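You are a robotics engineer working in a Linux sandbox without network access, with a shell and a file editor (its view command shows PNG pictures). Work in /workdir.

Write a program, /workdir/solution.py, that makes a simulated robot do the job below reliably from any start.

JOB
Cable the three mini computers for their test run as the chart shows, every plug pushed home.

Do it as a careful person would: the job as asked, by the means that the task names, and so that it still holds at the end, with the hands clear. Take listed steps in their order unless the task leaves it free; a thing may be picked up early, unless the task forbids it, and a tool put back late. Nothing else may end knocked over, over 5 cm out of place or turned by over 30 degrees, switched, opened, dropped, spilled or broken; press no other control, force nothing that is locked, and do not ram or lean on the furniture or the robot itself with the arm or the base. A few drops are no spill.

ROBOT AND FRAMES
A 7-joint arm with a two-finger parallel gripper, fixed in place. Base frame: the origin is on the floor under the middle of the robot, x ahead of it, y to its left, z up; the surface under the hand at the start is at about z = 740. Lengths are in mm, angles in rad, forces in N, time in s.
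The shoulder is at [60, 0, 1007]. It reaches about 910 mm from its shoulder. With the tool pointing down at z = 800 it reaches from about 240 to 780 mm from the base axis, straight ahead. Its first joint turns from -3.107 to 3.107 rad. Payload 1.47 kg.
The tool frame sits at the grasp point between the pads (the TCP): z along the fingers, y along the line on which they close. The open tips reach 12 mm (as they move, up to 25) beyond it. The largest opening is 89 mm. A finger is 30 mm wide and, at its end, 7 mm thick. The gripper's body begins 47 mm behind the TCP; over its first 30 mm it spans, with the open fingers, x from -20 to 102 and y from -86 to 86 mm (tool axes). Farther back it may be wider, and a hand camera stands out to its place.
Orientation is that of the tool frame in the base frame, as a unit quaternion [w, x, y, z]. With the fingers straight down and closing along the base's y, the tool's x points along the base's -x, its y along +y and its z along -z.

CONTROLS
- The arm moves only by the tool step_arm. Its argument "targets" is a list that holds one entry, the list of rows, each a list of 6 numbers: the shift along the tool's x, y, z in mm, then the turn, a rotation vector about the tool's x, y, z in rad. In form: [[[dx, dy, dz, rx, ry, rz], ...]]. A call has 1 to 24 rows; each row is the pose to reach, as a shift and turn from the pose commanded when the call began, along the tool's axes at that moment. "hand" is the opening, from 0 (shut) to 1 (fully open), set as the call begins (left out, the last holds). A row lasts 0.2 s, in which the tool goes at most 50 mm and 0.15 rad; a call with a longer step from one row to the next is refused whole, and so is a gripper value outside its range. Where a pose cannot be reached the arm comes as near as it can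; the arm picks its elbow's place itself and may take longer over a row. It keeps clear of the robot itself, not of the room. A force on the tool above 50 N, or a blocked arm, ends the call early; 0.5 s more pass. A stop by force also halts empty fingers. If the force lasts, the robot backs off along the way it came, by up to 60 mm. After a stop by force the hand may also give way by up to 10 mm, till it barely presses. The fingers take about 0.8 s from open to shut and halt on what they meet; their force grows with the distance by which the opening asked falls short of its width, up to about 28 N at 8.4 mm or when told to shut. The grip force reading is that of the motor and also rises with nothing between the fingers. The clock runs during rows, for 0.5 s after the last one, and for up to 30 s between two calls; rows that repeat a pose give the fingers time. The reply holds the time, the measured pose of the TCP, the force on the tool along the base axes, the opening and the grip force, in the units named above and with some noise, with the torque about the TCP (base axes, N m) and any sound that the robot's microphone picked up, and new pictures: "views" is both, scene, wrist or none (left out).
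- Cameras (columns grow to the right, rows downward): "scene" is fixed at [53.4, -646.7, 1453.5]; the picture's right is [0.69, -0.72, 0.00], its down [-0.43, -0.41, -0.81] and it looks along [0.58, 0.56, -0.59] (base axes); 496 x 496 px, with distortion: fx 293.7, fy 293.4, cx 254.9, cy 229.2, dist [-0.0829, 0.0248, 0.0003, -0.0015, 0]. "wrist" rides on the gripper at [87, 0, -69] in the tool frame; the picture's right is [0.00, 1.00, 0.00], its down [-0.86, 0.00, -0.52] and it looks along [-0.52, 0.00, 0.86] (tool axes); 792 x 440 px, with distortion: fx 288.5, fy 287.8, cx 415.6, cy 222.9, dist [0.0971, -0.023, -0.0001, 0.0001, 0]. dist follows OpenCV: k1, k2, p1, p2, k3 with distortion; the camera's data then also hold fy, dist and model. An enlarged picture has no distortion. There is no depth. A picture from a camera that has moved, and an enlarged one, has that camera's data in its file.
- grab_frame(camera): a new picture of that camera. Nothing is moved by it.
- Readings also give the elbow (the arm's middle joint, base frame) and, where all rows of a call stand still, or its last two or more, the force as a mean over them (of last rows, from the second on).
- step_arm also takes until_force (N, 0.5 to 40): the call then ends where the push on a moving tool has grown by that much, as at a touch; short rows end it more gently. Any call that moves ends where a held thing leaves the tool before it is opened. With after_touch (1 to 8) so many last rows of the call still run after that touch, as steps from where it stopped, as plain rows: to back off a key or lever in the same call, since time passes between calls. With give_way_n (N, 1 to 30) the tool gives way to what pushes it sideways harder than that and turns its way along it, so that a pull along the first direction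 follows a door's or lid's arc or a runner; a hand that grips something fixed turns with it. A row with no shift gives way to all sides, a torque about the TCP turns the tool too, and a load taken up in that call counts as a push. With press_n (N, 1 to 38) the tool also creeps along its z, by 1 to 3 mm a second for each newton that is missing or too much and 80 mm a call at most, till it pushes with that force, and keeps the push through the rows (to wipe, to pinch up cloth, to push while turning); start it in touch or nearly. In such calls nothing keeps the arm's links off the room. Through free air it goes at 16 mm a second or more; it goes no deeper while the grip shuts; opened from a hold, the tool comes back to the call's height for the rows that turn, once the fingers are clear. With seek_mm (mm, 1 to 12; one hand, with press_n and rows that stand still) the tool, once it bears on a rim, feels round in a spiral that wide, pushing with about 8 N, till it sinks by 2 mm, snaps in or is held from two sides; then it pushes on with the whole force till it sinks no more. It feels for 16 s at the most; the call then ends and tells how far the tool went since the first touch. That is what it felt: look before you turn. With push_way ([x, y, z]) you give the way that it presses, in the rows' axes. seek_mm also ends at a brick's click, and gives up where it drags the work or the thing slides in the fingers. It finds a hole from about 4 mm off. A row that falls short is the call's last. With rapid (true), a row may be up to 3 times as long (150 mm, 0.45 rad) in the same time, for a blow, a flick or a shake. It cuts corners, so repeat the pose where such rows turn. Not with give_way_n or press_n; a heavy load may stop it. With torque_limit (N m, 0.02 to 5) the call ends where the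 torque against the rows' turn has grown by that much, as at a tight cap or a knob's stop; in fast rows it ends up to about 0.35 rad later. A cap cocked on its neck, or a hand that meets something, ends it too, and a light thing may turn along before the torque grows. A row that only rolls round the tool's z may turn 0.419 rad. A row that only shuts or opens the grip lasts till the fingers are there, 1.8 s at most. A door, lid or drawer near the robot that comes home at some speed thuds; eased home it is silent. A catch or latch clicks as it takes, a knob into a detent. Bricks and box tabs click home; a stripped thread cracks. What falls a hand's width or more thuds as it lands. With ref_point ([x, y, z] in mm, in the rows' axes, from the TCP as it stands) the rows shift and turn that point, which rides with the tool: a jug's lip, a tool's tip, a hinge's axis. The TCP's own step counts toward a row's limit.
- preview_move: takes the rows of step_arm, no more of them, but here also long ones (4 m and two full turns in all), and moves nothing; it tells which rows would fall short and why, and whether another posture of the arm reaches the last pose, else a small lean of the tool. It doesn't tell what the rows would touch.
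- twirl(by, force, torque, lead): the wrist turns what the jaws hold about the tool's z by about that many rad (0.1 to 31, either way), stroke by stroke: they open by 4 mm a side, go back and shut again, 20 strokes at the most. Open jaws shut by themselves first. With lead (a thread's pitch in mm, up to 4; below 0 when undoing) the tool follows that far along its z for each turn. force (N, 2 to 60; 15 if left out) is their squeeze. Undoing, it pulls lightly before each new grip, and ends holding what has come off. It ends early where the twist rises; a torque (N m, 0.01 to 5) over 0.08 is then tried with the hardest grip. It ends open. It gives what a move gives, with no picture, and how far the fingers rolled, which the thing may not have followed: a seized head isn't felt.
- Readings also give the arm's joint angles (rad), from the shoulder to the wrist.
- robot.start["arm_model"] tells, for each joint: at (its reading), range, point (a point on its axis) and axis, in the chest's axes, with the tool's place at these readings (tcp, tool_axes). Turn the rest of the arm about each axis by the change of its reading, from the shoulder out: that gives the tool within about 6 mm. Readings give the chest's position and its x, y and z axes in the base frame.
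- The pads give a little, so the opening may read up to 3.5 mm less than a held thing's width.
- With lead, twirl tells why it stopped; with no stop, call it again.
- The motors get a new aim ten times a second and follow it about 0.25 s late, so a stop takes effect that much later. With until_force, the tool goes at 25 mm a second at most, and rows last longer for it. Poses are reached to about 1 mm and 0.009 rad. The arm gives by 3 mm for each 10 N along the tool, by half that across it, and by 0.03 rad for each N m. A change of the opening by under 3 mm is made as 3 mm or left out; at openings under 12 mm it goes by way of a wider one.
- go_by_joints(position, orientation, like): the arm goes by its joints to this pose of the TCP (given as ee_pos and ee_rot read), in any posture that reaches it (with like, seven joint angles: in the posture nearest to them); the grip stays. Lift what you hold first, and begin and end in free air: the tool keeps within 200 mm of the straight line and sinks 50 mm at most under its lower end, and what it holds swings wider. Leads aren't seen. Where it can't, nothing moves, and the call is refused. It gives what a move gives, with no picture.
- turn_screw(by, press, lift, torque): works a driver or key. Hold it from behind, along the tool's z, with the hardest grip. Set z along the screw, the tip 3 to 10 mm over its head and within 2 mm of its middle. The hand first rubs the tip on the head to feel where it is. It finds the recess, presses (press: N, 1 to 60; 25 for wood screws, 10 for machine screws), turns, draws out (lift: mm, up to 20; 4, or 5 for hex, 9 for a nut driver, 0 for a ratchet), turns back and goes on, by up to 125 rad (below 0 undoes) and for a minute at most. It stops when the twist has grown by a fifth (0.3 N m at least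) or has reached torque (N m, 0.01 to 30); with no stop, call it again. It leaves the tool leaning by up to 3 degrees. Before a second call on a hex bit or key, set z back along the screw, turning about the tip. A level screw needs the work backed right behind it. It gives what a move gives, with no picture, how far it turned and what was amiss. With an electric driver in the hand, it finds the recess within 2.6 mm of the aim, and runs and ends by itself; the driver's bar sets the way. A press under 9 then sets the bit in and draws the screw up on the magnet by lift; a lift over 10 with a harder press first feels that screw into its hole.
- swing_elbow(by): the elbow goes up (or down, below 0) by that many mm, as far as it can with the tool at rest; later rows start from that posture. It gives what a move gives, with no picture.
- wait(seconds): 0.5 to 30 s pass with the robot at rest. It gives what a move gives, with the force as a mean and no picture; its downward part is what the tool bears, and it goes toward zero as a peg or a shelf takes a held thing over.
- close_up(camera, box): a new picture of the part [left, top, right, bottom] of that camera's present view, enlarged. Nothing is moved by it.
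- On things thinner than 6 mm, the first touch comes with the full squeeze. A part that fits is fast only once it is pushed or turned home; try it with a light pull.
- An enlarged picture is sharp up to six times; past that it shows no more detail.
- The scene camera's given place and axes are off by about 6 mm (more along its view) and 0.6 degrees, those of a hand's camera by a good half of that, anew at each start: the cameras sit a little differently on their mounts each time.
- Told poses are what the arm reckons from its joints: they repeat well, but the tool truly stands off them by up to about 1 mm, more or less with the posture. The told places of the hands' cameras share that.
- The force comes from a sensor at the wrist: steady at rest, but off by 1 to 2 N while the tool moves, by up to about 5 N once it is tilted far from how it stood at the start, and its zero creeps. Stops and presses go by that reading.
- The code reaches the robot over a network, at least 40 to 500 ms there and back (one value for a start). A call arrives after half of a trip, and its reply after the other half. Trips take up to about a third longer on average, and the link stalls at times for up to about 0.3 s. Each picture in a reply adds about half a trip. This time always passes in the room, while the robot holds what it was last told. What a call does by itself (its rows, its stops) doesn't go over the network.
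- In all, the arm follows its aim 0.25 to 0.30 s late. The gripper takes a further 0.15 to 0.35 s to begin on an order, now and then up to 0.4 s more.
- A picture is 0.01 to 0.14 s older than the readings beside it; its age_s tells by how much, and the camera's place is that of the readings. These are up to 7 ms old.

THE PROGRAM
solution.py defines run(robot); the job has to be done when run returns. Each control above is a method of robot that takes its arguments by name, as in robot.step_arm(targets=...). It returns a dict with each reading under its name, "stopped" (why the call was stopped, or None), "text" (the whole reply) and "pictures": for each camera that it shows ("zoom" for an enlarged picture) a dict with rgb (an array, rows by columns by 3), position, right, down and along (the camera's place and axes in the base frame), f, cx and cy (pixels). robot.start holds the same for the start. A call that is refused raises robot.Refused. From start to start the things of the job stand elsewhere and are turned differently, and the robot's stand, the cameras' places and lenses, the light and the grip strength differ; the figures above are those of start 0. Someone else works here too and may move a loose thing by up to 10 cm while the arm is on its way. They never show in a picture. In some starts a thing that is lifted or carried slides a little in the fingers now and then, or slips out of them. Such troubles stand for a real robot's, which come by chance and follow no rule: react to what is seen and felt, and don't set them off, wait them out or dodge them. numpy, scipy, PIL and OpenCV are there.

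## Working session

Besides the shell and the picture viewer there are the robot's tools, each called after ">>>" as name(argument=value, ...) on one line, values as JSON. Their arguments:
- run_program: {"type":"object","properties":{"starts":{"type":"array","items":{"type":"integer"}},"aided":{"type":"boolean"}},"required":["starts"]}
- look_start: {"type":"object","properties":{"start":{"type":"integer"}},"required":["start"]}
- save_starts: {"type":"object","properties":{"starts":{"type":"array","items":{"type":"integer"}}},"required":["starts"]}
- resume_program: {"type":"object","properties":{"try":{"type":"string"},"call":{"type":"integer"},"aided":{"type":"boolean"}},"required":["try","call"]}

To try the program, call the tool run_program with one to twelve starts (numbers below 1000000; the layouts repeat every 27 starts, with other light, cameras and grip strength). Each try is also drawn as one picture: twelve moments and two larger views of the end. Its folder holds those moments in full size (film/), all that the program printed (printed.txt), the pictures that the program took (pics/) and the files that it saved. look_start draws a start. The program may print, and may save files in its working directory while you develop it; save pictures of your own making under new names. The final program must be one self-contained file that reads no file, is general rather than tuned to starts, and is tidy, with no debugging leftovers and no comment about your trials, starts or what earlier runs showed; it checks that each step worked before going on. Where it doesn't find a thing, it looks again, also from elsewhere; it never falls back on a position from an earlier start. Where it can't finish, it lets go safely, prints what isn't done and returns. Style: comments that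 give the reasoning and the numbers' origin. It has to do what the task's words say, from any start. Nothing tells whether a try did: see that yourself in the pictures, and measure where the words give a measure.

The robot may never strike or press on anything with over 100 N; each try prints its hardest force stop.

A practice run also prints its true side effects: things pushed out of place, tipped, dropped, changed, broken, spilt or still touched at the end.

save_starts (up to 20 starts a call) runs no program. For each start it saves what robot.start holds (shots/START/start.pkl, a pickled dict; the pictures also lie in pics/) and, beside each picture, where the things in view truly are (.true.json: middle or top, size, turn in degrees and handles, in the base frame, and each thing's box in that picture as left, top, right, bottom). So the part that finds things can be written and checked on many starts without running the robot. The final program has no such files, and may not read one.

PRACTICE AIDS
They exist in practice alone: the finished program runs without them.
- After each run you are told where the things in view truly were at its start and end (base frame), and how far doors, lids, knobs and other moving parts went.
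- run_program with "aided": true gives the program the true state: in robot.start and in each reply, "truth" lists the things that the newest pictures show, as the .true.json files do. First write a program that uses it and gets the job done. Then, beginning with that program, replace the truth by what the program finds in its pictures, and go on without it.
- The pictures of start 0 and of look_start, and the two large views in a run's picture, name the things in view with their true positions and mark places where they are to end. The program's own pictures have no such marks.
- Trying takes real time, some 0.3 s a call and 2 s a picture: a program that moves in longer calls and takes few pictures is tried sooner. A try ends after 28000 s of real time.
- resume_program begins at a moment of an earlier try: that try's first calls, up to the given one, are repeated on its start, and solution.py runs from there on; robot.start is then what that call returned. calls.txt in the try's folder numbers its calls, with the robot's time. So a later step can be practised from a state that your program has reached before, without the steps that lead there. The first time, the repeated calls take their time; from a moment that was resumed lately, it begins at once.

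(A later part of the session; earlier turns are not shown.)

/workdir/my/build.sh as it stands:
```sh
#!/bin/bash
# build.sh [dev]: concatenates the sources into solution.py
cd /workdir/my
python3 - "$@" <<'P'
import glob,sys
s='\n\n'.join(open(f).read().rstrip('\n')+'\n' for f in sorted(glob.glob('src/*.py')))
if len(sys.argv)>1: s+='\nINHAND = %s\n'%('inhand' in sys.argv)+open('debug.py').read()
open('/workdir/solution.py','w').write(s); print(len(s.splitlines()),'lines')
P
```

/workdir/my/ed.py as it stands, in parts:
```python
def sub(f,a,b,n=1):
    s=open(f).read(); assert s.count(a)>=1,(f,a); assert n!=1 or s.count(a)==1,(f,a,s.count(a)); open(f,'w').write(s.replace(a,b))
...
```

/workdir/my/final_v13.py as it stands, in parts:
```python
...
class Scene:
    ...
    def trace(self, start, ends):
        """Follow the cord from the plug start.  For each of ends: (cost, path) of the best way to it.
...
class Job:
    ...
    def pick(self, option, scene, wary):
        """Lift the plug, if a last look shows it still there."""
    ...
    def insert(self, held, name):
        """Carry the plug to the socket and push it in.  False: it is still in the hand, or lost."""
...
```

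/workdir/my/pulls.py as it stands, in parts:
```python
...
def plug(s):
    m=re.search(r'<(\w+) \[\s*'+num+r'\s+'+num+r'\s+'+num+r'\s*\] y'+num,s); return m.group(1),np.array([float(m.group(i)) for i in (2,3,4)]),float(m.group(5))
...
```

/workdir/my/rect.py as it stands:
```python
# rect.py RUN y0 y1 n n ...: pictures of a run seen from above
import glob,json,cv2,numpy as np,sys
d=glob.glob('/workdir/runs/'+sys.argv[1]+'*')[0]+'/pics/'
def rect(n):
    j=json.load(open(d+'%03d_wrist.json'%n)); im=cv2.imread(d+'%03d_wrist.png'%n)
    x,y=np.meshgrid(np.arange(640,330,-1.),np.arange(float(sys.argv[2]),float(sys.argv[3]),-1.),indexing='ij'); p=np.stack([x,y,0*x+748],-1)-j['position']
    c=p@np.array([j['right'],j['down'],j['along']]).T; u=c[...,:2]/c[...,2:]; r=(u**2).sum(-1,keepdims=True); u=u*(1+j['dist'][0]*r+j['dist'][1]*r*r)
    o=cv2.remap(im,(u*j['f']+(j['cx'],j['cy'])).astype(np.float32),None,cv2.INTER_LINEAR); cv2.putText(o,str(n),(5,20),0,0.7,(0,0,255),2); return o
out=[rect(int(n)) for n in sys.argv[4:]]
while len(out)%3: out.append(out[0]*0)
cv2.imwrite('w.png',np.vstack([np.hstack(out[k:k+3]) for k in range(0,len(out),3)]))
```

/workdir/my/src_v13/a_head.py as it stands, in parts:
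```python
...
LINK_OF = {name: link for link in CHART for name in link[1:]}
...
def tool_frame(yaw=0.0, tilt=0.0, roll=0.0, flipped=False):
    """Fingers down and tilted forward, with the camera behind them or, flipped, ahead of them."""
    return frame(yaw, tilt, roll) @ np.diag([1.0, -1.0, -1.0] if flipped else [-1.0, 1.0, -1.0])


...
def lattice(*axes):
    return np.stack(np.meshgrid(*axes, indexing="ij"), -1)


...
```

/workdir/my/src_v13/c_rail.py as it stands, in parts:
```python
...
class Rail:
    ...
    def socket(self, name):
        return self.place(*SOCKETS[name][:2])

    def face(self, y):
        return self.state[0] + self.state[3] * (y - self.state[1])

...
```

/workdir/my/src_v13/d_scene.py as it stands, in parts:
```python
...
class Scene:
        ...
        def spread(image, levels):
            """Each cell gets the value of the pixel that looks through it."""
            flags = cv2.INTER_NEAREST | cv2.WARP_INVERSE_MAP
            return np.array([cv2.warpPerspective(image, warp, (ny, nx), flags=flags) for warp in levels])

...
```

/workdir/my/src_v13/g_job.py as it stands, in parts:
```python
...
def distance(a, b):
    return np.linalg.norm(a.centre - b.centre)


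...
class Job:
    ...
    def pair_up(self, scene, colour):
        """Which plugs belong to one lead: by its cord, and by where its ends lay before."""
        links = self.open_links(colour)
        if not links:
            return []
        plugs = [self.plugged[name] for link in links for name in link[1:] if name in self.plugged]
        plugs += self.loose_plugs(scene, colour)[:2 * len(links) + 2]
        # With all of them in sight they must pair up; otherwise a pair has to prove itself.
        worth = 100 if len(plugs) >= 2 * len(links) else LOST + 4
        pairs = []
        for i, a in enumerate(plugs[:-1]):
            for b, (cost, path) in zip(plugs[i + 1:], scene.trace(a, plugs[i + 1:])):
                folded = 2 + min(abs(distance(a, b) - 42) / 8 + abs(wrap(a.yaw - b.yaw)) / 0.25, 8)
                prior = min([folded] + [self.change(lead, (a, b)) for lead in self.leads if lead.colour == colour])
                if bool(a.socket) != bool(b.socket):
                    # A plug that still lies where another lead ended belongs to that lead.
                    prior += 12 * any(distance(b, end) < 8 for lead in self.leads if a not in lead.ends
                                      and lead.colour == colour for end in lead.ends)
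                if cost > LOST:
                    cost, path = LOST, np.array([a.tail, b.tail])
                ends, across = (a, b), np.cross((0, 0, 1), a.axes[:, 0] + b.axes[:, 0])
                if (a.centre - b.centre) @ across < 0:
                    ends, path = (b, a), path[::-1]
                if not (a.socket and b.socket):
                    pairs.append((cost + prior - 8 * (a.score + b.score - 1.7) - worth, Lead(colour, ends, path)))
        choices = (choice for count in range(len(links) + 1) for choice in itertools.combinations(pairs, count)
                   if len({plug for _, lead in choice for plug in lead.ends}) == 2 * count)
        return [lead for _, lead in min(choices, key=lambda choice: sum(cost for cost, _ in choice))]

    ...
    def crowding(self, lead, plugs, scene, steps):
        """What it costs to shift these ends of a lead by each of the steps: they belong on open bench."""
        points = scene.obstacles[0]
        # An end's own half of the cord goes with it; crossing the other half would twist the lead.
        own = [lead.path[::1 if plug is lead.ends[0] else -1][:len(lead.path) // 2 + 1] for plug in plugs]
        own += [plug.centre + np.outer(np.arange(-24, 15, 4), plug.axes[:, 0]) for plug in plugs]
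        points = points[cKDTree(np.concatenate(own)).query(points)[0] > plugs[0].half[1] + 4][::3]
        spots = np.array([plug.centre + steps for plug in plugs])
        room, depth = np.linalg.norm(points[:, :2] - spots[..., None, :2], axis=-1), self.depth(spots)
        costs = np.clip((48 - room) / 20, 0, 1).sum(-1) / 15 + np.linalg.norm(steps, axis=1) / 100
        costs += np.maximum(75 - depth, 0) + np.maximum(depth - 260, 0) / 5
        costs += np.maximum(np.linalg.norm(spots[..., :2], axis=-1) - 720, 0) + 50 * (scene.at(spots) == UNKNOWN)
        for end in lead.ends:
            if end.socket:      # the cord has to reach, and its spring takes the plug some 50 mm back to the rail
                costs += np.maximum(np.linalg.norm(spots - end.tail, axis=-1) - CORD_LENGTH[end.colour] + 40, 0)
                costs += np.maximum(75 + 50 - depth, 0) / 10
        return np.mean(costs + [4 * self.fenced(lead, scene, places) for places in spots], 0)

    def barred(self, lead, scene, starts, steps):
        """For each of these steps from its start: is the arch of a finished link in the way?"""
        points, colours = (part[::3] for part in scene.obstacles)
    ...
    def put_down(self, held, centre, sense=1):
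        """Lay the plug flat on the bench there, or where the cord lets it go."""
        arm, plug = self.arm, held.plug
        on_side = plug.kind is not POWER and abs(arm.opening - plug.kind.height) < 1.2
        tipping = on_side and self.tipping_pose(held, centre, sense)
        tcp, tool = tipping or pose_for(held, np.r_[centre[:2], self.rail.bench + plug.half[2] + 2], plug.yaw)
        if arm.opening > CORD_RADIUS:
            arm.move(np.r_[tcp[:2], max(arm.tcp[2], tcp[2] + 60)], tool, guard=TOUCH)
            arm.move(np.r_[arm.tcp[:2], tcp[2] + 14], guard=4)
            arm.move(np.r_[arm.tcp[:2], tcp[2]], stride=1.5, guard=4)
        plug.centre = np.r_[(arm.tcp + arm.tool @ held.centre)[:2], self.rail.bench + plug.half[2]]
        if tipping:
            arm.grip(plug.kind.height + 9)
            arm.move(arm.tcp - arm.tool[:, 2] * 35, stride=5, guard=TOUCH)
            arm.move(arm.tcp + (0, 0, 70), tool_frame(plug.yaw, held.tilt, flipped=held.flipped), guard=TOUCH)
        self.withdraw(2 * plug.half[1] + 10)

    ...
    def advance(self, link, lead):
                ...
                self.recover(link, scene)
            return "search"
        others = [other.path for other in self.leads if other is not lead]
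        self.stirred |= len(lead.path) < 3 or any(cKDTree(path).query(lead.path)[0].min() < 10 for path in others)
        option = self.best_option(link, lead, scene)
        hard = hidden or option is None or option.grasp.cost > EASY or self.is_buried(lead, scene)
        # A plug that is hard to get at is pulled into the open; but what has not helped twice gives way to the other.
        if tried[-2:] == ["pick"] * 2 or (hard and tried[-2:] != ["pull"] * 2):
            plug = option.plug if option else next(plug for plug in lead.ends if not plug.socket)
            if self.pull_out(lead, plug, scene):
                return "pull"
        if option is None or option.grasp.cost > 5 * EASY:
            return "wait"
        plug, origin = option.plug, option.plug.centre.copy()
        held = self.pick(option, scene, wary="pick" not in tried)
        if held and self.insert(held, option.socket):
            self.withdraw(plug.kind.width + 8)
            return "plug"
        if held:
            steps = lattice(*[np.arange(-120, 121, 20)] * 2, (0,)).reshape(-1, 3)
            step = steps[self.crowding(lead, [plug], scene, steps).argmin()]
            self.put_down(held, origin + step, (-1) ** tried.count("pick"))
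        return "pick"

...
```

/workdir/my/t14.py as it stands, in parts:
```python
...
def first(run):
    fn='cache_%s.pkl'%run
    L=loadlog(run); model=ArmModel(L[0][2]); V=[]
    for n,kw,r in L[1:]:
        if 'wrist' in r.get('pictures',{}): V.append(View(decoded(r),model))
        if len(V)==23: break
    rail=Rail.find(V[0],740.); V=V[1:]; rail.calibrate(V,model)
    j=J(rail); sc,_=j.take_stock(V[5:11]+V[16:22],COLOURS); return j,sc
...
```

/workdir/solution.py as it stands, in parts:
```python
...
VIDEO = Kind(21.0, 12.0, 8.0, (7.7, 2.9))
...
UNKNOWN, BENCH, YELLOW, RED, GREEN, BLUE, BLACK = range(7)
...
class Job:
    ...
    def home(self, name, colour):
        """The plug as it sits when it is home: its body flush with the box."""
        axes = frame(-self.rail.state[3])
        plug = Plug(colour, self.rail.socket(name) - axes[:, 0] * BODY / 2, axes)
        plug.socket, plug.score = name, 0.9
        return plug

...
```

View /workdir/my/w.png

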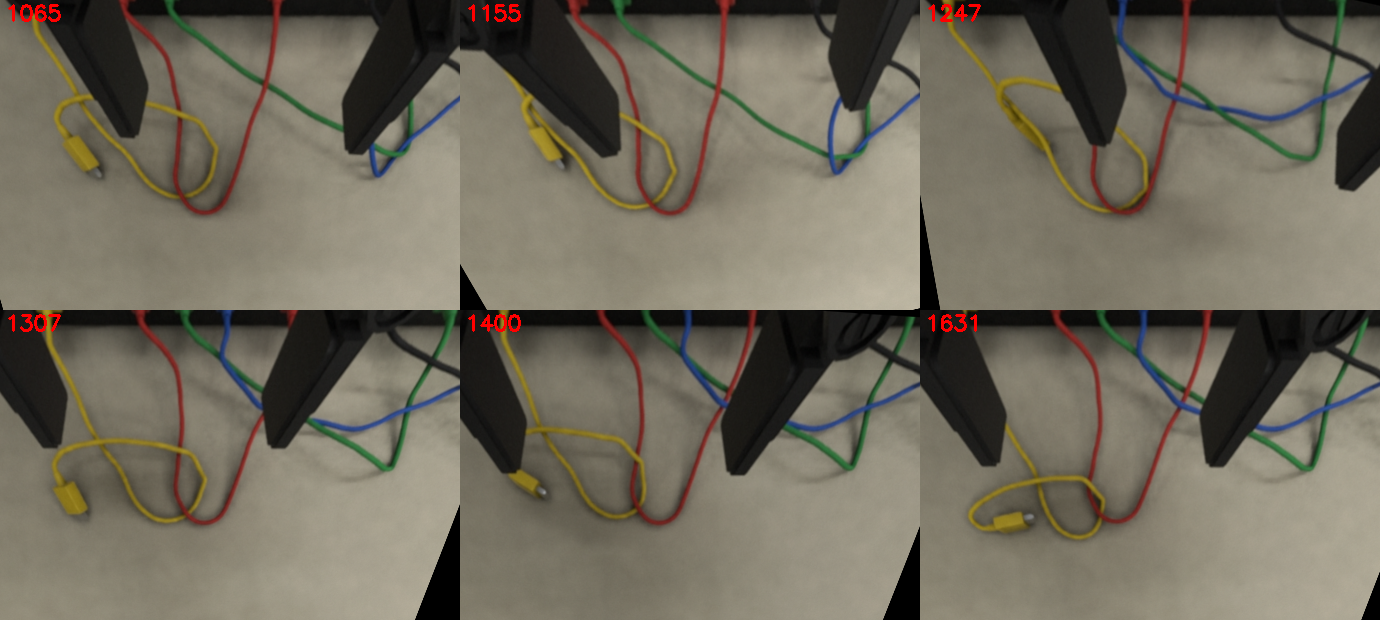

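```bash
cd /workdir/my
python3 - <<'P'
import glob,re
for d in sorted(glob.glob('/workdir/runs/02[347]_*')+glob.glob('/workdir/runs/03[23]_*')):
    if int(d.split('start')[1])%27==4: continue
    L=open(d+'/trace.txt').read().splitlines()
    for i,l in enumerate(L):
        if l.startswith('insert(') and '-> False' in l:
            k=max(j for j in range(i) if L[j].startswith('pick('))
            seg=[x for x in L[k-1:i] if x.lstrip().startswith('#')]
            m=re.match(r'insert\(\(<(\w+) \[(.*?)\] (y\S+) (p\S+) (r\S+) s\S+ (\w*)>.*, ([A-Z 0-9]+)\) ->',l)
            ops=[re.search(r'op (\S+)',x)[1]+('F' if 'force on' in x else '')+('R' if 'REACH' in x else '') for x in seg]
            print(d.split('/')[-1],seg[0].split()[0],m[1],m[3],m[5],m[6],m[7],' '.join(ops[:12]))
P
```

```text
023_start67 #473 black y-97 r-0  BLUE 12V 0.0
024_start89 #343 black y30 r0  HUB A 11.9 0.0
027_start71 #178 green y5 r-0  NETWORK 2 0.0
027_start73 #155 red y58 r-1  RED NET 15.2F 15.2F 15.2F
027_start75 #384 blue y13 r-3  NETWORK 3 15.1 15.1 14.8F 14.8
032_start79 #477 black y12 r-0  HUB A 0.0
032_start80 #281 yellow y-49 r0  MONITOR VIDEO 21.2 21.2 21.2 21.2 21.2 21.2 21.2F 21.2 21.2 21.2 21.2 0.0
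033_start95 #162 blue y20 r-0  BLUE NET 0.0
```

```bash
cd /workdir/my; cat > /tmp/e.py <<'P'
exec(open('/workdir/my/ed.py').read())
sub(G,'''                ends, across = (a, b), np.cross((0, 0, 1), a.axes[:, 0] + b.axes[:, 0])
                if (a.centre - b.centre) @ across < 0:
                    ends, path = (b, a), path[::-1]
''','''                # Left is as the plugs point while the lead is folded, and along the rail once it is spread.
                ends, across = (a, b), np.cross((0, 0, 1), a.axes[:, 0] + b.axes[:, 0]) + (0, distance(a, b) / 100, 0)
                if (a.centre - b.centre) @ across < 0:
                    ends, path = (b, a), path[::-1]
''')
sub(G,'''                costs += np.maximum(75 + 50 - depth, 0) / 10
''','''                costs += np.maximum(75 + 50 - depth, 0) / 10
                # Laid on the side away from its socket, the plug would curl the cord, which then twists it over.
                goal, = (self.rail.socket(name) for name in LINK_OF[end.socket][1:] if name != end.socket)
                costs += np.maximum(100 - (spots - end.tail)[..., 1] * np.sign(goal - end.tail)[1], 0) / 20
''')
sub(G,'''            steps = lattice(*[np.arange(-120, 121, 20)] * 2, (0,)).reshape(-1, 3)
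            step = steps[self.crowding(lead, [plug], scene, steps).argmin()]
            self.put_down(held, origin + step, (-1) ** tried.count("pick"))
''','''            # The cord has come along, so the plug stays about as far along the rail as it has got.
            spots = lattice(self.rail.face(0) - np.arange(80, 281, 20), self.arm.tcp[1] + np.arange(-120, 121, 20),
                            plug.centre[2:]).reshape(-1, 3)
            spot = spots[self.crowding(lead, [plug], scene, spots - plug.centre).argmin()]
            self.put_down(held, spot, (-1) ** tried.count("pick"))
''')
sub(G,'''        plug, origin = option.plug, option.plug.centre.copy()
''','''        plug = option.plug
''')
sub(G,'''        arm, plug = self.arm, held.plug
        on_side =''','''        arm, plug = self.arm, held.plug
        plug.axes = arm.tool @ tool_frame(0, held.tilt, flipped=held.flipped).T      # as it points now
        on_side =''')
P
python3 /tmp/e.py; grep -n "def put_down" -A20 src/g_job.py | head -30
```

```text
443:    def put_down(self, held, centre, sense=1):
444-        """Lay the plug flat on the bench there, or where the cord lets it go."""
445-        arm, plug = self.arm, held.plug
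446-        plug.axes = arm.tool @ tool_frame(0, held.tilt, flipped=held.flipped).T      # as it points now
447-        on_side = plug.kind is not POWER and abs(arm.opening - plug.kind.height) < 1.2
448-        tipping = on_side and self.tipping_pose(held, centre, sense)
449-        tcp, tool = tipping or pose_for(held, np.r_[centre[:2], self.rail.bench + plug.half[2] + 2], plug.yaw)
450-        if arm.opening > CORD_RADIUS:
451-            arm.move(np.r_[tcp[:2], max(arm.tcp[2], tcp[2] + 60)], tool, guard=TOUCH)
452-            arm.move(np.r_[arm.tcp[:2], tcp[2] + 14], guard=4)
453-            arm.move(np.r_[arm.tcp[:2], tcp[2]], stride=1.5, guard=4)
454-        plug.centre = np.r_[(arm.tcp + arm.tool @ held.centre)[:2], self.rail.bench + plug.half[2]]
455-        if tipping:
456-            arm.grip(plug.kind.height + 9)
457-            arm.move(arm.tcp - arm.tool[:, 2] * 35, stride=5, guard=TOUCH)
458-            arm.move(arm.tcp + (0, 0, 70), tool_frame(plug.yaw, held.tilt, flipped=held.flipped), guard=TOUCH)
459-        self.withdraw(2 * plug.half[1] + 10)
460-
461-    def feed(self, way, rest, limit):
462-        """Push on, each time 9 N harder than the plug resists, up to the limit.  True once it has snapped home."""
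463-        arm = self.arm
```

```bash
cd /workdir/my; ./build.sh dev; python3 - <<'P'
from t14 import *
# the changed planning code on a logged scene
j,sc=first('033_start193')
for l in j.leads: print(l.colour,[p.centre[:2].round() for p in l.ends])
lead=[l for l in j.leads if l.colour==YELLOW][0]; seated=j.home('MONITOR VIDEO',YELLOW); j.plugged['MONITOR VIDEO']=seated
lead=lead._replace(ends=(seated,lead.ends[1])); plug=lead.ends[1]
spots=lattice(j.rail.face(0)-np.arange(80,281,20),250+np.arange(-120,121,20),plug.centre[2:]).reshape(-1,3)
c=j.crowding(lead,[plug],sc,spots-plug.centre); print(spots[c.argmin()],c.min())
P
```

```text
1784 lines
2 [array([523., 320.]), array([532., 279.])]
3 [array([416., 164.]), array([434., 126.])]
4 [array([502.,  66.]), array([522.,  28.])]
5 [array([525., -27.]), array([518., -56.])]
6 [array([ 565., -328.]), array([ 576., -368.])]
6 [array([ 504., -112.]), array([ 478., -147.])]
6 [array([ 562., -217.]), array([ 578., -256.])]
[489.67 210.   746.02] 0.8059477027234471
```

>>> run_program(starts=[102,129,156,220,247,274,146,123,109,127])

```text
start 102: the program ran to its end; ended at 10686 s after 1554 calls; force stops 1, the hardest at 63 N; side effects: none; picture: runs/035_start102/film.png
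truly, at the start (base frame, mm): yellow video lead middle [436.0, 107.0, 743.0]; yellow video plug middle [537.0, 190.0, 746.0], turned -64.0 degrees; yellow video plug middle [556.0, 150.0, 747.0], turned -59.0 degrees; red network lead middle [468.0, 110.0, 746.0]; red network plug middle [587.0, 89.0, 746.0], turned -109.0 degrees; red network plug middle [572.0, 50.0, 747.0], turned -110.0 degrees; green network lead middle [415.0, -65.0, 745.0]; green network plug middle [498.0, 24.0, 746.0], turned -55.0 degrees; green network plug middle [522.0, -10.0, 747.0], turned -51.0 degrees; blue network lead middle [414.0, -115.0, 745.0]; blue network plug middle [533.0, -137.0, 746.0], turned -107.0 degrees; blue network plug middle [516.0, -178.0, 747.0], turned -112.0 degrees; black power lead middle [441.0, -204.0, 743.0]; black power plug middle [557.0, -232.0, 746.0], turned -114.0 degrees; black power plug middle [540.0, -271.0, 746.0], turned -114.0 degrees; black power lead middle [361.0, -309.0, 743.0]
truly, at the end (base frame, mm): yellow video lead middle [539.0, 36.0, 779.0]; yellow video plug middle [614.0, 224.0, 788.0], turned -86.0 degrees; yellow video plug middle [615.0, -141.0, 788.0], turned -91.0 degrees; red network lead middle [508.0, 81.0, 766.0]; red network plug middle [616.0, 148.0, 788.0], turned -89.0 degrees; red network plug middle [617.0, 21.0, 788.0], turned -89.0 degrees; green network lead middle [523.0, -17.0, 770.0]; green network plug middle [616.0, 111.0, 788.0], turned -88.0 degrees; green network plug middle [616.0, -105.0, 788.0], turned -92.0 degrees; blue network lead middle [513.0, -91.0, 759.0]; blue network plug middle [498.0, 6.0, 748.0], turned -66.0 degrees; blue network plug middle [617.0, -232.0, 788.0], turned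 -92.0 degrees; black power lead middle [534.0, -205.0, 775.0]; black power plug middle [615.0, -51.0, 788.0], turned -88.0 degrees; black power plug middle [615.0, -363.0, 788.0], turned -92.0 degrees; black power lead middle [514.0, -288.0, 769.0]
Not done: NETWORK 3 to BLUE NET
calls 1554 clock 10686.0 survey_all@98 pull_out@113 survey_all@127 press_again@177 survey_all@218 flip@237 press_again@275 pull_out@305 take-fail@332 pick-fail@332 take-fail@346 pick-fail@346 take-fail@360 pull_out@360 survey_all@374 insert-fail@386 put_down@391 seek@415 insert-fail@418 tip@418 put_down@425 pull_out@445 flip@461 pick-fail@484 take-fail@499 pick-fail@499 take-fail@513 pull_out@513 take-fail@528 pick-fail@528 survey_all@542 pull_out@563 take-fail@577 pull_out@577 pull_out@696 take-fail@768 pick-fail@768 tip@779 put_down@786 pull_out@786 take-fail@805 pull_out@805 survey_all@819 insert-fail@833 tip@833 put_down@840 survey_all@854 pull_out@870 take-fail@883 pick-fail@883 take-fail@902 pick-fail@902 pull_out@908 pull_out@924 pull_out@932 pull_out@948 survey_all@962 pull_out@968 survey_all@982 insert-fail@999 put_down@1000 pull_out@1006 pull_out@1021 pull_out@1027 put_down@1076 unplug@1076 press_again@1076 pull_out@1099 pull_out@1153 pull_out@1171 survey_all@1185 pull_out@1203 pull_out@1225 pull_out@1243 pull_out@1261 survey_all@1275 pull_out@1293 pull_out@1311 pull_out@1329 pull_out@1347 survey_all@1361 pull_out@1394 pull_out@1400 take-fail@1410 pick-fail@1410 insert-fail@1427 tip@1427 put_down@1434 tip@1446 put_down@1453 pull_out@1453 survey_all@1469 insert-fail@1481 tip@1481 put_down@1488 pull_out@1496 take-fail@1505 pick-fail@1505 take-fail@1518 pull_out@1518 take-fail@1532 pick-fail@1532 survey_all@1547 END snaps=13@1547 black:A6,B7,C4

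start 129: the program ran to its end; ended at 3184 s after 1016 calls; force stops 0; side effects: none; picture: runs/035_start129/film.png
truly, at the start (base frame, mm): yellow video lead middle [436.0, 107.0, 743.0]; yellow video plug middle [537.0, 190.0, 746.0], turned -64.0 degrees; yellow video plug middle [556.0, 150.0, 747.0], turned -59.0 degrees; red network lead middle [468.0, 110.0, 746.0]; red network plug middle [587.0, 89.0, 746.0], turned -109.0 degrees; red network plug middle [572.0, 50.0, 747.0], turned -110.0 degrees; green network lead middle [415.0, -65.0, 745.0]; green network plug middle [498.0, 24.0, 746.0], turned -55.0 degrees; green network plug middle [522.0, -10.0, 747.0], turned -51.0 degrees; blue network lead middle [414.0, -115.0, 745.0]; blue network plug middle [533.0, -137.0, 746.0], turned -107.0 degrees; blue network plug middle [516.0, -178.0, 747.0], turned -112.0 degrees; black power lead middle [441.0, -204.0, 743.0]; black power plug middle [557.0, -232.0, 746.0], turned -114.0 degrees; black power plug middle [540.0, -271.0, 746.0], turned -114.0 degrees; black power lead middle [361.0, -309.0, 743.0]
truly, at the end (base frame, mm): yellow video lead middle [538.0, 36.0, 780.0]; yellow video plug middle [614.0, 224.0, 788.0], turned -86.0 degrees; yellow video plug middle [615.0, -141.0, 788.0], turned -90.0 degrees; red network lead middle [513.0, 74.0, 763.0]; red network plug middle [616.0, 148.0, 788.0], turned -89.0 degrees; red network plug middle [617.0, 22.0, 788.0], turned -91.0 degrees; green network lead middle [523.0, -21.0, 770.0]; green network plug middle [616.0, 111.0, 788.0], turned -88.0 degrees; green network plug middle [616.0, -105.0, 788.0], turned -91.0 degrees; blue network lead middle [540.0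, -68.0, 770.0]; blue network plug middle [617.0, 76.0, 788.0], turned -90.0 degrees; blue network plug middle [617.0, -232.0, 788.0], turned -92.0 degrees; black power lead middle [537.0, -207.0, 769.0]; black power plug middle [615.0, -363.0, 787.0], turned -92.0 degrees; black power lead middle [515.0, -289.0, 766.0]; black power plug middle [615.0, -178.0, 788.0], turned -88.0 degrees
calls 1016 clock 3183.5 survey_all@97 pull_out@112 survey_all@126 survey_all@194 flip@210 survey_all@260 survey_all@294 survey_all@336 pull_out@347 recover@347 pull_out@368 survey_all@384 take-fail@398 pick-fail@398 take-fail@416 pick-fail@416 pull_out@433 take-fail@480 pick-fail@480 take-fail@499 pick-fail@499 pull_out@507 pull_out@526 survey_all@540 take-fail@556 pull_out@556 pull_out@629 pull_out@753 take-fail@769 pull_out@769 take-fail@785 pull_out@785 survey_all@799 take-fail@816 pick-fail@816 survey_all@832 pull_out@883 pull_out@902 take-fail@921 pick-fail@921 survey_all@935 pull_out@956 pull_out@971 END snaps=14@1009 black:A6,B6,C587

start 156: the program ran to its end; ended at 2515 s after 902 calls; force stops 0; side effects: none; picture: runs/035_start156/film.png
truly, at the start (base frame, mm): yellow video lead middle [436.0, 107.0, 743.0]; yellow video plug middle [537.0, 190.0, 746.0], turned -64.0 degrees; yellow video plug middle [556.0, 150.0, 747.0], turned -59.0 degrees; red network lead middle [468.0, 110.0, 746.0]; red network plug middle [587.0, 89.0, 746.0], turned -109.0 degrees; red network plug middle [572.0, 50.0, 747.0], turned -110.0 degrees; green network lead middle [415.0, -65.0, 745.0]; green network plug middle [498.0, 24.0, 746.0], turned -55.0 degrees; green network plug middle [522.0, -10.0, 747.0], turned -51.0 degrees; blue network lead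 middle [414.0, -115.0, 745.0]; blue network plug middle [533.0, -137.0, 746.0], turned -107.0 degrees; blue network plug middle [516.0, -178.0, 747.0], turned -112.0 degrees; black power lead middle [441.0, -204.0, 743.0]; black power plug middle [557.0, -232.0, 746.0], turned -114.0 degrees; black power plug middle [540.0, -271.0, 746.0], turned -114.0 degrees; black power lead middle [361.0, -309.0, 743.0]
truly, at the end (base frame, mm): yellow video lead middle [542.0, 41.0, 775.0]; yellow video plug middle [615.0, 225.0, 788.0], turned -88.0 degrees; yellow video plug middle [615.0, -141.0, 788.0], turned -91.0 degrees; red network lead middle [503.0, 84.0, 765.0]; red network plug middle [617.0, 148.0, 788.0], turned -89.0 degrees; red network plug middle [617.0, 22.0, 788.0], turned -91.0 degrees; green network lead middle [542.0, 7.0, 772.0]; green network plug middle [617.0, 112.0, 788.0], turned -88.0 degrees; green network plug middle [616.0, -105.0, 787.0], turned -91.0 degrees; blue network lead middle [564.0, -68.0, 783.0]; blue network plug middle [617.0, 76.0, 788.0], turned 90.0 degrees; blue network plug middle [617.0, -232.0, 788.0], turned -92.0 degrees; black power lead middle [538.0, -208.0, 776.0]; black power plug middle [615.0, -363.0, 788.0], turned -91.0 degrees; black power lead middle [515.0, -282.0, 774.0]; black power plug middle [615.0, -177.0, 788.0], turned -91.0 degrees
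calls 902 clock 2515.0 survey_all@101 pull_out@116 survey_all@130 survey_all@206 take-fail@224 pull_out@224 pull_out@244 flip@260 press_again@292 pull_out@310 survey_all@342 pull_out@354 take-fail@372 pull_out@372 insert-fail@388 tip@388 put_down@395 survey_all@411 insert-fail@428 put_down@433 survey_all@467 pull_out@482 press_again@566 pull_out@635 survey_all@761 survey_all@803 pull_out@818 recover@818 survey_all@832 take-fail@850 pull_out@850 END snaps=14@893 black:A6,B5,C5

start 220: the program ran to its end; ended at 5181 s after 1594 calls; force stops 1, the hardest at 68 N; side effects: none; picture: runs/035_start220/film.png
truly, at the start (base frame, mm): yellow video lead middle [402.0, 275.0, 743.0]; yellow video plug middle [522.0, 321.0, 746.0], turned -78.0 degrees; yellow video plug middle [531.0, 280.0, 746.0], turned -78.0 degrees; red network lead middle [320.0, 95.0, 743.0]; red network plug middle [418.0, 165.0, 746.0], turned -64.0 degrees; red network plug middle [436.0, 128.0, 746.0], turned -64.0 degrees; green network lead middle [407.0, -5.0, 748.0]; green network plug middle [503.0, 68.0, 747.0], turned -62.0 degrees; green network plug middle [523.0, 30.0, 746.0], turned -62.0 degrees; blue network lead middle [404.0, -37.0, 746.0]; blue network plug middle [525.0, -26.0, 747.0], turned -94.0 degrees; blue network plug middle [519.0, -54.0, 747.0], turned -87.0 degrees; black power lead middle [394.0, -61.0, 746.0]; black power plug middle [503.0, -110.0, 746.0], turned -124.0 degrees; black power plug middle [478.0, -145.0, 746.0], turned -125.0 degrees; black power lead middle [462.0, -282.0, 743.0]
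truly, at the end (base frame, mm): yellow video lead middle [539.0, 142.0, 781.0]; yellow video plug middle [614.0, 324.0, 788.0], turned -88.0 degrees; yellow video plug middle [615.0, -41.0, 788.0], turned -93.0 degrees; red network lead middle [507.0, 183.0, 762.0]; red network plug middle [617.0, 249.0, 788.0], turned -91.0 degrees; red network plug middle [617.0, 121.0, 788.0], turned -91.0 degrees; green network lead middle [541.0, 70.0, 784.0]; green network plug middle [616.0, 213.0, 788.0], turned -90.0 degrees; green network plug middle [617.0, -7.0, 788.0], turned -88.0 degrees; blue network lead middle [542.0, 20.0, 778.0]; blue network plug middle [616.0, 176.0, 788.0], turned -90.0 degrees; blue network plug middle [617.0, -132.0, 788.0], turned -92.0 degrees; black power lead middle [494.0, 48.0, 779.0]; black power plug middle [615.0, 49.0, 789.0], turned -89.0 degrees; black power plug middle [442.0, 147.0, 747.0], turned 57.0 degrees; black power lead middle [515.0, -189.0, 764.0]
Not done: RED 12V to HUB A
calls 1594 clock 5181.1 survey_all@100 survey_all@170 take-fail@186 pull_out@186 survey_all@200 pull_out@220 survey_all@234 survey_all@296 take-fail@324 pull_out@324 survey_all@338 take-fail@366 pull_out@366 survey_all@380 survey_all@414 pull_out@454 pull_out@515 survey_all@529 seek@552 pull_out@584 survey_all@635 take-fail@706 pull_out@706 take-fail@722 pick-fail@722 pull_out@739 pull_out@757 survey_all@771 flip@812 insert-fail@814 put_down@819 take-fail@836 flip@836 pick-fail@836 pull_out@853 take-fail@869 flip@869 pick-fail@869 survey_all@885 pull_out@902 take-fail@917 flip@917 pick-fail@917 pull_out@934 take-fail@950 flip@950 pick-fail@950 survey_all@966 pull_out@981 take-fail@999 flip@999 pick-fail@999 pull_out@1016 take-fail@1034 pull_out@1034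 survey_all@1049 take-fail@1071 pull_out@1071 take-fail@1087 flip@1087 pick-fail@1087 take-fail@1103 pull_out@1103 survey_all@1117 take-fail@1133 flip@1133 pick-fail@1133 take-fail@1149 pull_out@1149 take-fail@1165 flip@1165 pick-fail@1165 pull_out@1182 survey_all@1196 take-fail@1211 flip@1211 pick-fail@1211 pull_out@1228 take-fail@1244 pull_out@1244 take-fail@1261 flip@1261 pick-fail@1261 survey_all@1277 pull_out@1295 pull_out@1313 take-fail@1331 pick-fail@1331 pull_out@1348 survey_all@1362 flip@1376 insert-fail@1378 put_down@1383 flip@1402 insert-fail@1404 put_down@1409 pull_out@1426 flip@1443 insert-fail@1445 put_down@1450 survey_all@1466 flip@1480 insert-fail@1482 put_down@1489 put_down@1507 pull_out@1507 flip@1521 insert-fail@1523 put_down@1530 insert-fail@1549 put_down@1554 survey_all@1572 take-fail@1587 pull_out@1587 END snaps=13@1587 black:A4846,B6,C5

start 247: the program ran to its end; ended at 5514 s after 1832 calls; force stops 0; side effects: none; picture: runs/035_start247/film.png
truly, at the start (base frame, mm): yellow video lead middle [402.0, 275.0, 743.0]; yellow video plug middle [522.0, 321.0, 746.0], turned -78.0 degrees; yellow video plug middle [531.0, 280.0, 746.0], turned -78.0 degrees; red network lead middle [320.0, 95.0, 743.0]; red network plug middle [418.0, 165.0, 746.0], turned -64.0 degrees; red network plug middle [436.0, 128.0, 746.0], turned -64.0 degrees; green network lead middle [407.0, -5.0, 748.0]; green network plug middle [503.0, 68.0, 747.0], turned -62.0 degrees; green network plug middle [523.0, 30.0, 746.0], turned -62.0 degrees; blue network lead middle [404.0, -37.0, 746.0]; blue network plug middle [525.0, -26.0, 747.0], turned -94.0 degrees; blue network plug middle [519.0, -54.0, 747.0], turned -87.0 degrees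; black power lead middle [394.0, -61.0, 746.0]; black power plug middle [503.0, -110.0, 746.0], turned -124.0 degrees; black power plug middle [478.0, -145.0, 746.0], turned -125.0 degrees; black power lead middle [462.0, -282.0, 743.0]
truly, at the end (base frame, mm): yellow video lead middle [540.0, 141.0, 778.0]; yellow video plug middle [615.0, 325.0, 788.0], turned -88.0 degrees; yellow video plug middle [615.0, -42.0, 788.0], turned -91.0 degrees; red network lead middle [508.0, 179.0, 762.0]; red network plug middle [617.0, 249.0, 788.0], turned -91.0 degrees; red network plug middle [617.0, 121.0, 788.0], turned -91.0 degrees; green network lead middle [513.0, 99.0, 764.0]; green network plug middle [617.0, 211.0, 788.0], turned -88.0 degrees; green network plug middle [617.0, -5.0, 788.0], turned -91.0 degrees; blue network lead middle [292.0, -191.0, 750.0]; blue network plug middle [365.0, -229.0, 748.0], turned -51.0 degrees; blue network plug middle [385.0, -103.0, 747.0], turned -54.0 degrees; black power lead middle [534.0, -108.0, 776.0]; black power plug middle [615.0, 49.0, 788.0], turned -88.0 degrees; black power plug middle [615.0, -264.0, 788.0], turned -90.0 degrees; black power lead middle [517.0, -185.0, 765.0]
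Not done: NETWORK 3 to BLUE NET
calls 1832 clock 5514.1 survey_all@102 survey_all@175 take-fail@191 pull_out@191 survey_all@205 pull_out@225 survey_all@239 survey_all@303 survey_all@341 survey_all@373 survey_all@415 pull_out@426 recover@426 press_again@479 flip@496 survey_all@545 survey_all@559 survey_all@591 survey_all@633 recover@633 take-fail@648 pick-fail@648 survey_all@662 survey_all@696 pull_out@717 survey_all@731 survey_all@765 survey_all@789 survey_all@823 recover@823 seek@850 insert-fail@854 tip@854 put_down@861 tip@874 put_down@881 pull_out@881 survey_all@895 take-fail@910 pull_out@910 survey_all@924 take-fail@938 pick-fail@938 survey_all@952 insert-fail@966 tip@966 put_down@973 survey_all@987 survey_all@1076 survey_all@1110 tip@1133 put_down@1140 pull_out@1140 survey_all@1152 survey_all@1182 pull_out@1191 recover@1191 survey_all@1203 put_down@1222 pull_out@1222 survey_all@1237 insert-fail@1250 put_down@1255 survey_all@1270 survey_all@1304 tip@1318 put_down@1325 pull_out@1325 survey_all@1340 tip@1354 put_down@1361 pull_out@1361 survey_all@1376 survey_all@1410 insert-fail@1437 tip@1437 put_down@1444 survey_all@1459 pull_out@1486 pull_out@1504 survey_all@1518 pull_out@1549 survey_all@1563 tip@1576 put_down@1583 pull_out@1583 survey_all@1597 insert-fail@1609 tip@1609 put_down@1616 survey_all@1630 insert-fail@1644 tip@1644 put_down@1651 flip@1693 tip@1718 put_down@1725 pull_out@1725 survey_all@1739 insert-fail@1753 tip@1753 put_down@1760 survey_all@1774 insert-fail@1788 put_down@1793 survey_all@1807 put_down@1825 pull_out@1825 END snaps=12@1825 black:A5,B5,C4

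start 274: the program ran to its end; ended at 5195 s after 1784 calls; force stops 0; side effects: none; picture: runs/035_start274/film.png
truly, at the start (base frame, mm): yellow video lead middle [402.0, 275.0, 743.0]; yellow video plug middle [522.0, 321.0, 746.0], turned -78.0 degrees; yellow video plug middle [531.0, 280.0, 746.0], turned -78.0 degrees; red network lead middle [320.0, 95.0, 743.0]; red network plug middle [418.0, 165.0, 746.0], turned -64.0 degrees; red network plug middle [436.0, 128.0, 746.0], turned -64.0 degrees; green network lead middle [407.0, -5.0, 748.0]; green network plug middle [503.0, 68.0, 747.0], turned -62.0 degrees; green network plug middle [523.0, 30.0, 746.0], turned -62.0 degrees; blue network lead middle [404.0, -37.0, 746.0]; blue network plug middle [525.0, -26.0, 747.0], turned -94.0 degrees; blue network plug middle [519.0, -54.0, 747.0], turned -87.0 degrees; black power lead middle [394.0, -61.0, 746.0]; black power plug middle [503.0, -110.0, 746.0], turned -124.0 degrees; black power plug middle [478.0, -145.0, 746.0], turned -125.0 degrees; black power lead middle [462.0, -282.0, 743.0]
truly, at the end (base frame, mm): yellow video lead middle [561.0, 143.0, 784.0]; yellow video plug middle [615.0, 325.0, 788.0], turned -88.0 degrees; yellow video plug middle [614.0, -40.0, 788.0], turned -94.0 degrees; red network lead middle [508.0, 178.0, 761.0]; red network plug middle [617.0, 249.0, 788.0], turned -91.0 degrees; red network plug middle [617.0, 121.0, 788.0], turned -90.0 degrees; green network lead middle [582.0, 50.0, 786.0]; green network plug middle [617.0, 211.0, 788.0], turned -88.0 degrees; green network plug middle [616.0, -6.0, 787.0], turned -88.0 degrees; blue network lead middle [585.0, -69.0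, 775.0]; blue network plug middle [617.0, -132.0, 788.0], turned -92.0 degrees; black power lead middle [583.0, -96.0, 790.0]; black power plug middle [615.0, -263.0, 788.0], turned -94.0 degrees; black power lead middle [507.0, -272.0, 763.0]; black power plug middle [615.0, -205.0, 788.0], turned -90.0 degrees; black power plug middle [615.0, -335.0, 788.0], turned -91.0 degrees
Not done: NETWORK 3 to BLUE NET
calls 1784 clock 5194.7 pull_out@71 survey_all@111 press_again@190 survey_all@204 take-fail@220 pull_out@220 survey_all@234 take-fail@284 pull_out@284 pull_out@307 take-fail@329 pick-fail@329 take-fail@345 pull_out@345 survey_all@361 take-fail@375 pick-fail@375 take-fail@392 pick-fail@392 flip@514 insert-fail@564 put_down@569 pull_out@634 pull_out@676 take-fail@693 pick-fail@693 pull_out@711 survey_all@769 take-fail@795 pull_out@795 survey_all@809 survey_all@841 survey_all@887 take-fail@895 pull_out@895 recover@895 take-fail@926 pull_out@926 pull_out@932 survey_all@946 take-fail@972 pull_out@972 survey_all@1006 pull_out@1018 pull_out@1032 survey_all@1048 survey_all@1080 pull_out@1108 pull_out@1126 take-fail@1150 pull_out@1150 survey_all@1164 take-fail@1194 pull_out@1194 take-fail@1225 pull_out@1225 take-fail@1249 pull_out@1249 survey_all@1263 take-fail@1308 pull_out@1308 take-fail@1324 pull_out@1324 survey_all@1344 take-fail@1372 pull_out@1372 take-fail@1398 pull_out@1398 pull_out@1422 survey_all@1436 survey_all@1468 take-fail@1474 pull_out@1474 recover@1474 take-fail@1500 pull_out@1500 take-fail@1527 pull_out@1527 survey_all@1561 pull_out@1579 pull_out@1593 take-fail@1617 pull_out@1617 pull_out@1635 survey_all@1649 pull_out@1661 take-fail@1696 pull_out@1696 pull_out@1714 pull_out@1720 survey_all@1734 pull_out@1746 take-fail@1777 pull_out@1777 END snaps=13@1777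 black:A9399,A1968,C5

start 146: the program ran to its end; ended at 1315 s after 514 calls; force stops 0; side effects: none; picture: runs/035_start146/film.png
truly, at the start (base frame, mm): yellow video lead middle [389.0, 256.0, 743.0]; yellow video plug middle [516.0, 229.0, 746.0], turned -111.0 degrees; yellow video plug middle [500.0, 190.0, 746.0], turned -111.0 degrees; red network lead middle [464.0, 153.0, 743.0]; red network plug middle [584.0, 169.0, 746.0], turned -92.0 degrees; red network plug middle [582.0, 127.0, 746.0], turned -92.0 degrees; green network lead middle [407.0, 40.0, 743.0]; green network plug middle [528.0, 35.0, 746.0], turned -103.0 degrees; green network plug middle [519.0, -6.0, 746.0], turned -103.0 degrees; blue network lead middle [412.0, -105.0, 743.0]; blue network plug middle [532.0, -99.0, 746.0], turned -97.0 degrees; blue network plug middle [527.0, -140.0, 746.0], turned -97.0 degrees; black power lead middle [490.0, -157.0, 743.0]; black power plug middle [609.0, -152.0, 746.0], turned -125.0 degrees; black power plug middle [585.0, -186.0, 746.0], turned -125.0 degrees; black power lead middle [444.0, -230.0, 745.0]
truly, at the end (base frame, mm): yellow video lead middle [590.0, 91.0, 780.0]; yellow video plug middle [665.0, 275.0, 788.0], turned -89.0 degrees; yellow video plug middle [665.0, -91.0, 788.0], turned -91.0 degrees; red network lead middle [555.0, 124.0, 768.0]; red network plug middle [666.0, 197.0, 788.0], turned -88.0 degrees; red network plug middle [667.0, 71.0, 788.0], turned -90.0 degrees; green network lead middle [564.0, 54.0, 765.0]; green network plug middle [667.0, 162.0, 788.0], turned -89.0 degrees; green network plug middle [667.0, -55.0, 788.0], turned -91.0 degrees; blue network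 lead middle [585.0, -27.0, 776.0]; blue network plug middle [667.0, 126.0, 788.0], turned -90.0 degrees; blue network plug middle [667.0, -182.0, 788.0], turned -91.0 degrees; black power lead middle [571.0, -253.0, 770.0]; black power plug middle [665.0, -128.0, 788.0], turned -90.0 degrees; black power plug middle [665.0, -349.0, 788.0], turned -92.0 degrees; black power lead middle [587.0, -156.0, 779.0]
calls 514 clock 1315.2 survey_all@93 insert-fail@192 put_down@197 survey_all@295 survey_all@362 pull_out@438 END snaps=14@505 black:A5,B6,C5

start 123: the program ran to its end; ended at 1582 s after 612 calls; force stops 0; side effects: none; picture: runs/035_start123/film.png
truly, at the start (base frame, mm): yellow video lead middle [417.0, 254.0, 743.0]; yellow video plug middle [542.0, 286.0, 746.0], turned -85.0 degrees; yellow video plug middle [546.0, 244.0, 746.0], turned -85.0 degrees; red network lead middle [388.0, 112.0, 745.0]; red network plug middle [491.0, 177.0, 747.0], turned -69.0 degrees; red network plug middle [506.0, 136.0, 747.0], turned -66.0 degrees; green network lead middle [506.0, 138.0, 743.0]; green network plug middle [628.0, 137.0, 746.0], turned -99.0 degrees; green network plug middle [618.0, 96.0, 746.0], turned -104.0 degrees; blue network lead middle [485.0, 71.0, 743.0]; blue network plug middle [596.0, 30.0, 746.0], turned -122.0 degrees; blue network plug middle [579.0, -9.0, 746.0], turned -121.0 degrees; black power lead middle [511.0, -163.0, 743.0]; black power plug middle [624.0, -126.0, 746.0], turned -82.0 degrees; black power plug middle [630.0, -168.0, 746.0], turned -82.0 degrees; black power lead middle [482.0, -252.0, 743.0]
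truly, at the end (base frame, mm): yellow video lead middle [590.0, 141.0, 779.0]; yellow video plug middle [665.0, 325.0, 788.0], turned -88.0 degrees; yellow video plug middle [665.0, -41.0, 788.0], turned -91.0 degrees; red network lead middle [553.0, 186.0, 766.0]; red network plug middle [667.0, 248.0, 788.0], turned -90.0 degrees; red network plug middle [667.0, 121.0, 788.0], turned -90.0 degrees; green network lead middle [563.0, 104.0, 764.0]; green network plug middle [667.0, 212.0, 788.0], turned -89.0 degrees; green network plug middle [667.0, -6.0, 788.0], turned -91.0 degrees; blue network lead middle [585.0, 23.0, 776.0]; blue network plug middle [667.0, 176.0, 788.0], turned -89.0 degrees; blue network plug middle [667.0, -132.0, 788.0], turned -92.0 degrees; black power lead middle [585.0, -107.0, 775.0]; black power plug middle [665.0, 49.0, 788.0], turned -89.0 degrees; black power plug middle [665.0, -263.0, 788.0], turned -92.0 degrees; black power lead middle [565.0, -188.0, 766.0]
calls 612 clock 1582.0 survey_all@95 pull_out@136 survey_all@184 pull_out@201 survey_all@275 pull_out@320 flip@334 press_again@372 pull_out@387 pull_out@461 insert-fail@473 put_down@475 pull_out@571 END snaps=14@603 black:A6,B5,C7

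start 109: the program ran to its end; ended at 1392 s after 557 calls; force stops 0; side effects: none; picture: runs/035_start109/film.png
truly, at the start (base frame, mm): yellow video lead middle [420.0, 409.0, 743.0]; yellow video plug middle [541.0, 456.0, 746.0], turned -78.0 degrees; yellow video plug middle [549.0, 414.0, 746.0], turned -78.0 degrees; red network lead middle [460.0, 283.0, 743.0]; red network plug middle [581.0, 276.0, 746.0], turned -103.0 degrees; red network plug middle [571.0, 235.0, 746.0], turned -103.0 degrees; green network lead middle [348.0, 158.0, 744.0]; green network plug middle [465.0, 185.0, 746.0], turned -89.0 degrees; green network plug middle [469.0, 146.0, 747.0], turned -86.0 degrees; blue network lead middle [408.0, 127.0, 744.0]; blue network plug middle [523.0, 87.0, 746.0], turned -119.0 degrees; blue network plug middle [500.0, 51.0, 746.0], turned -117.0 degrees; black power lead middle [424.0, -2.0, 743.0]; black power plug middle [544.0, -5.0, 746.0], turned -102.0 degrees; black power plug middle [535.0, -47.0, 746.0], turned -102.0 degrees; black power lead middle [429.0, -134.0, 743.0]
truly, at the end (base frame, mm): yellow video lead middle [541.0, 242.0, 780.0]; yellow video plug middle [615.0, 425.0, 788.0], turned -88.0 degrees; yellow video plug middle [615.0, 59.0, 788.0], turned -91.0 degrees; red network lead middle [504.0, 285.0, 764.0]; red network plug middle [617.0, 348.0, 788.0], turned -90.0 degrees; red network plug middle [617.0, 221.0, 788.0], turned -90.0 degrees; green network lead middle [514.0, 204.0, 765.0]; green network plug middle [617.0, 312.0, 788.0], turned -89.0 degrees; green network plug middle [617.0, 94.0, 788.0], turned -90.0 degrees; blue network lead middle [535.0, 122.0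, 775.0]; blue network plug middle [617.0, 276.0, 788.0], turned -89.0 degrees; blue network plug middle [617.0, -32.0, 788.0], turned -91.0 degrees; black power lead middle [514.0, -88.0, 765.0]; black power plug middle [615.0, 22.0, 788.0], turned -90.0 degrees; black power plug middle [615.0, -200.0, 788.0], turned -90.0 degrees; black power lead middle [538.0, -6.0, 777.0]
calls 557 clock 1391.9 survey_all@148 survey_all@211 insert-fail@335 put_down@340 pull_out@396 survey_all@464 pull_out@506 END snaps=14@548 black:A5,B5,C5

start 127: the program ran to its end; ended at 1993 s after 705 calls; force stops 0; side effects: none; picture: runs/035_start127/film.png
truly, at the start (base frame, mm): yellow video lead middle [423.0, 172.0, 743.0]; yellow video plug middle [512.0, 264.0, 746.0], turned -53.0 degrees; yellow video plug middle [537.0, 231.0, 746.0], turned -53.0 degrees; red network lead middle [357.0, 107.0, 745.0]; red network plug middle [447.0, 186.0, 746.0], turned -56.0 degrees; red network plug middle [464.0, 161.0, 747.0], turned -56.0 degrees; green network lead middle [414.0, 71.0, 744.0]; green network plug middle [534.0, 99.0, 746.0], turned -85.0 degrees; green network plug middle [533.0, 56.0, 746.0], turned -85.0 degrees; blue network lead middle [376.0, -13.0, 743.0]; blue network plug middle [491.0, -43.0, 746.0], turned -115.0 degrees; blue network plug middle [476.0, -82.0, 746.0], turned -116.0 degrees; black power lead middle [323.0, -157.0, 743.0]; black power plug middle [441.0, -136.0, 746.0], turned -90.0 degrees; black power plug middle [441.0, -178.0, 746.0], turned -90.0 degrees; black power lead middle [334.0, -320.0, 743.0]
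truly, at the end (base frame, mm): yellow video lead middle [499.0, 88.0, 777.0]; yellow video plug middle [565.0, 274.0, 788.0], turned -89.0 degrees; yellow video plug middle [565.0, -91.0, 788.0], turned -92.0 degrees; red network lead middle [483.0, 112.0, 769.0]; red network plug middle [567.0, 197.0, 788.0], turned -88.0 degrees; red network plug middle [567.0, 71.0, 788.0], turned -90.0 degrees; green network lead middle [468.0, 55.0, 763.0]; green network plug middle [566.0, 161.0, 788.0], turned -88.0 degrees; green network plug middle [567.0, -55.0, 788.0], turned -92.0 degrees; blue network lead middle [491.0, -29.0, 765.0]; blue network plug middle [567.0, 126.0, 788.0], turned -89.0 degrees; blue network plug middle [567.0, -183.0, 788.0], turned -91.0 degrees; black power lead middle [487.0, -157.0, 774.0]; black power plug middle [565.0, -1.0, 788.0], turned -89.0 degrees; black power plug middle [565.0, -314.0, 788.0], turned -91.0 degrees; black power lead middle [465.0, -239.0, 766.0]
calls 704 clock 1993.3 press_again@109 survey_all@123 insert-fail@173 put_down@178 take-fail@197 pick-fail@197 take-fail@215 pull_out@215 take-fail@232 pull_out@232 survey_all@246 take-fail@258 pick-fail@258 pull_out@279 pull_out@298 pull_out@405 pull_out@581 pull_out@626 press_again@683 END snaps=14@695 black:A7,B6,C5
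```

```bash
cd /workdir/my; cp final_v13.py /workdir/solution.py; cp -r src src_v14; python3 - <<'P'
import glob,re
for s in (102,220):
    L=open('/workdir/runs/035_start%d/trace.txt'%s).read().splitlines()
    last=0
    for i,l in enumerate(L):
        m=re.match(r'\s+#(\d+) (\d+)s',l)
        if not m: continue
        if int(m[2])-last>100: print(s,'long',l[:150])
        last=int(m[2])
        if re.search('force (of|above)|above 50|rose above|blocked',l) or ('stopped' in l and 'changed by' not in l and 'short' not in l): print(s,l[:210])
P
```

```text
102       #156 444s step {} [608.8, -105.7, 813.0] F [-4.4, 0.9, 0.5] op 14.8 j -0.014 2.869  stopped in row 3: the arm was blocked; the commanded pose is stops so far: 1
102       #306 824s step {'hand': 1.0} [496.9, -35.4, 916.2] F [6.0, 3.2, -6.6] op 39.1 j -0.033 -2.419  stopped in row 4: the force on the tool passed its limit at  stops so far: 2, the hardest at 63 N
102       #996 5729s step {'until_force': 5.0} [497.9, 144.2, 779.1] F [-1.1, 1.0, -0.7] op 0.0 j 0.194 -2.789  stopped in row 1: the held thing left the tool; the commande stops so far: 2, the hardest at 63 N
220       #1555 4803s step {'hand': 1.0} [520.1, -264.7, 935.5] F [-1.3, -3.5, 2.9] op 88.7 j -0.274 2.669  stopped in row 8: the force on the tool passed its limit at  heard: thud stops so far: 1, the hardest at 6
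```

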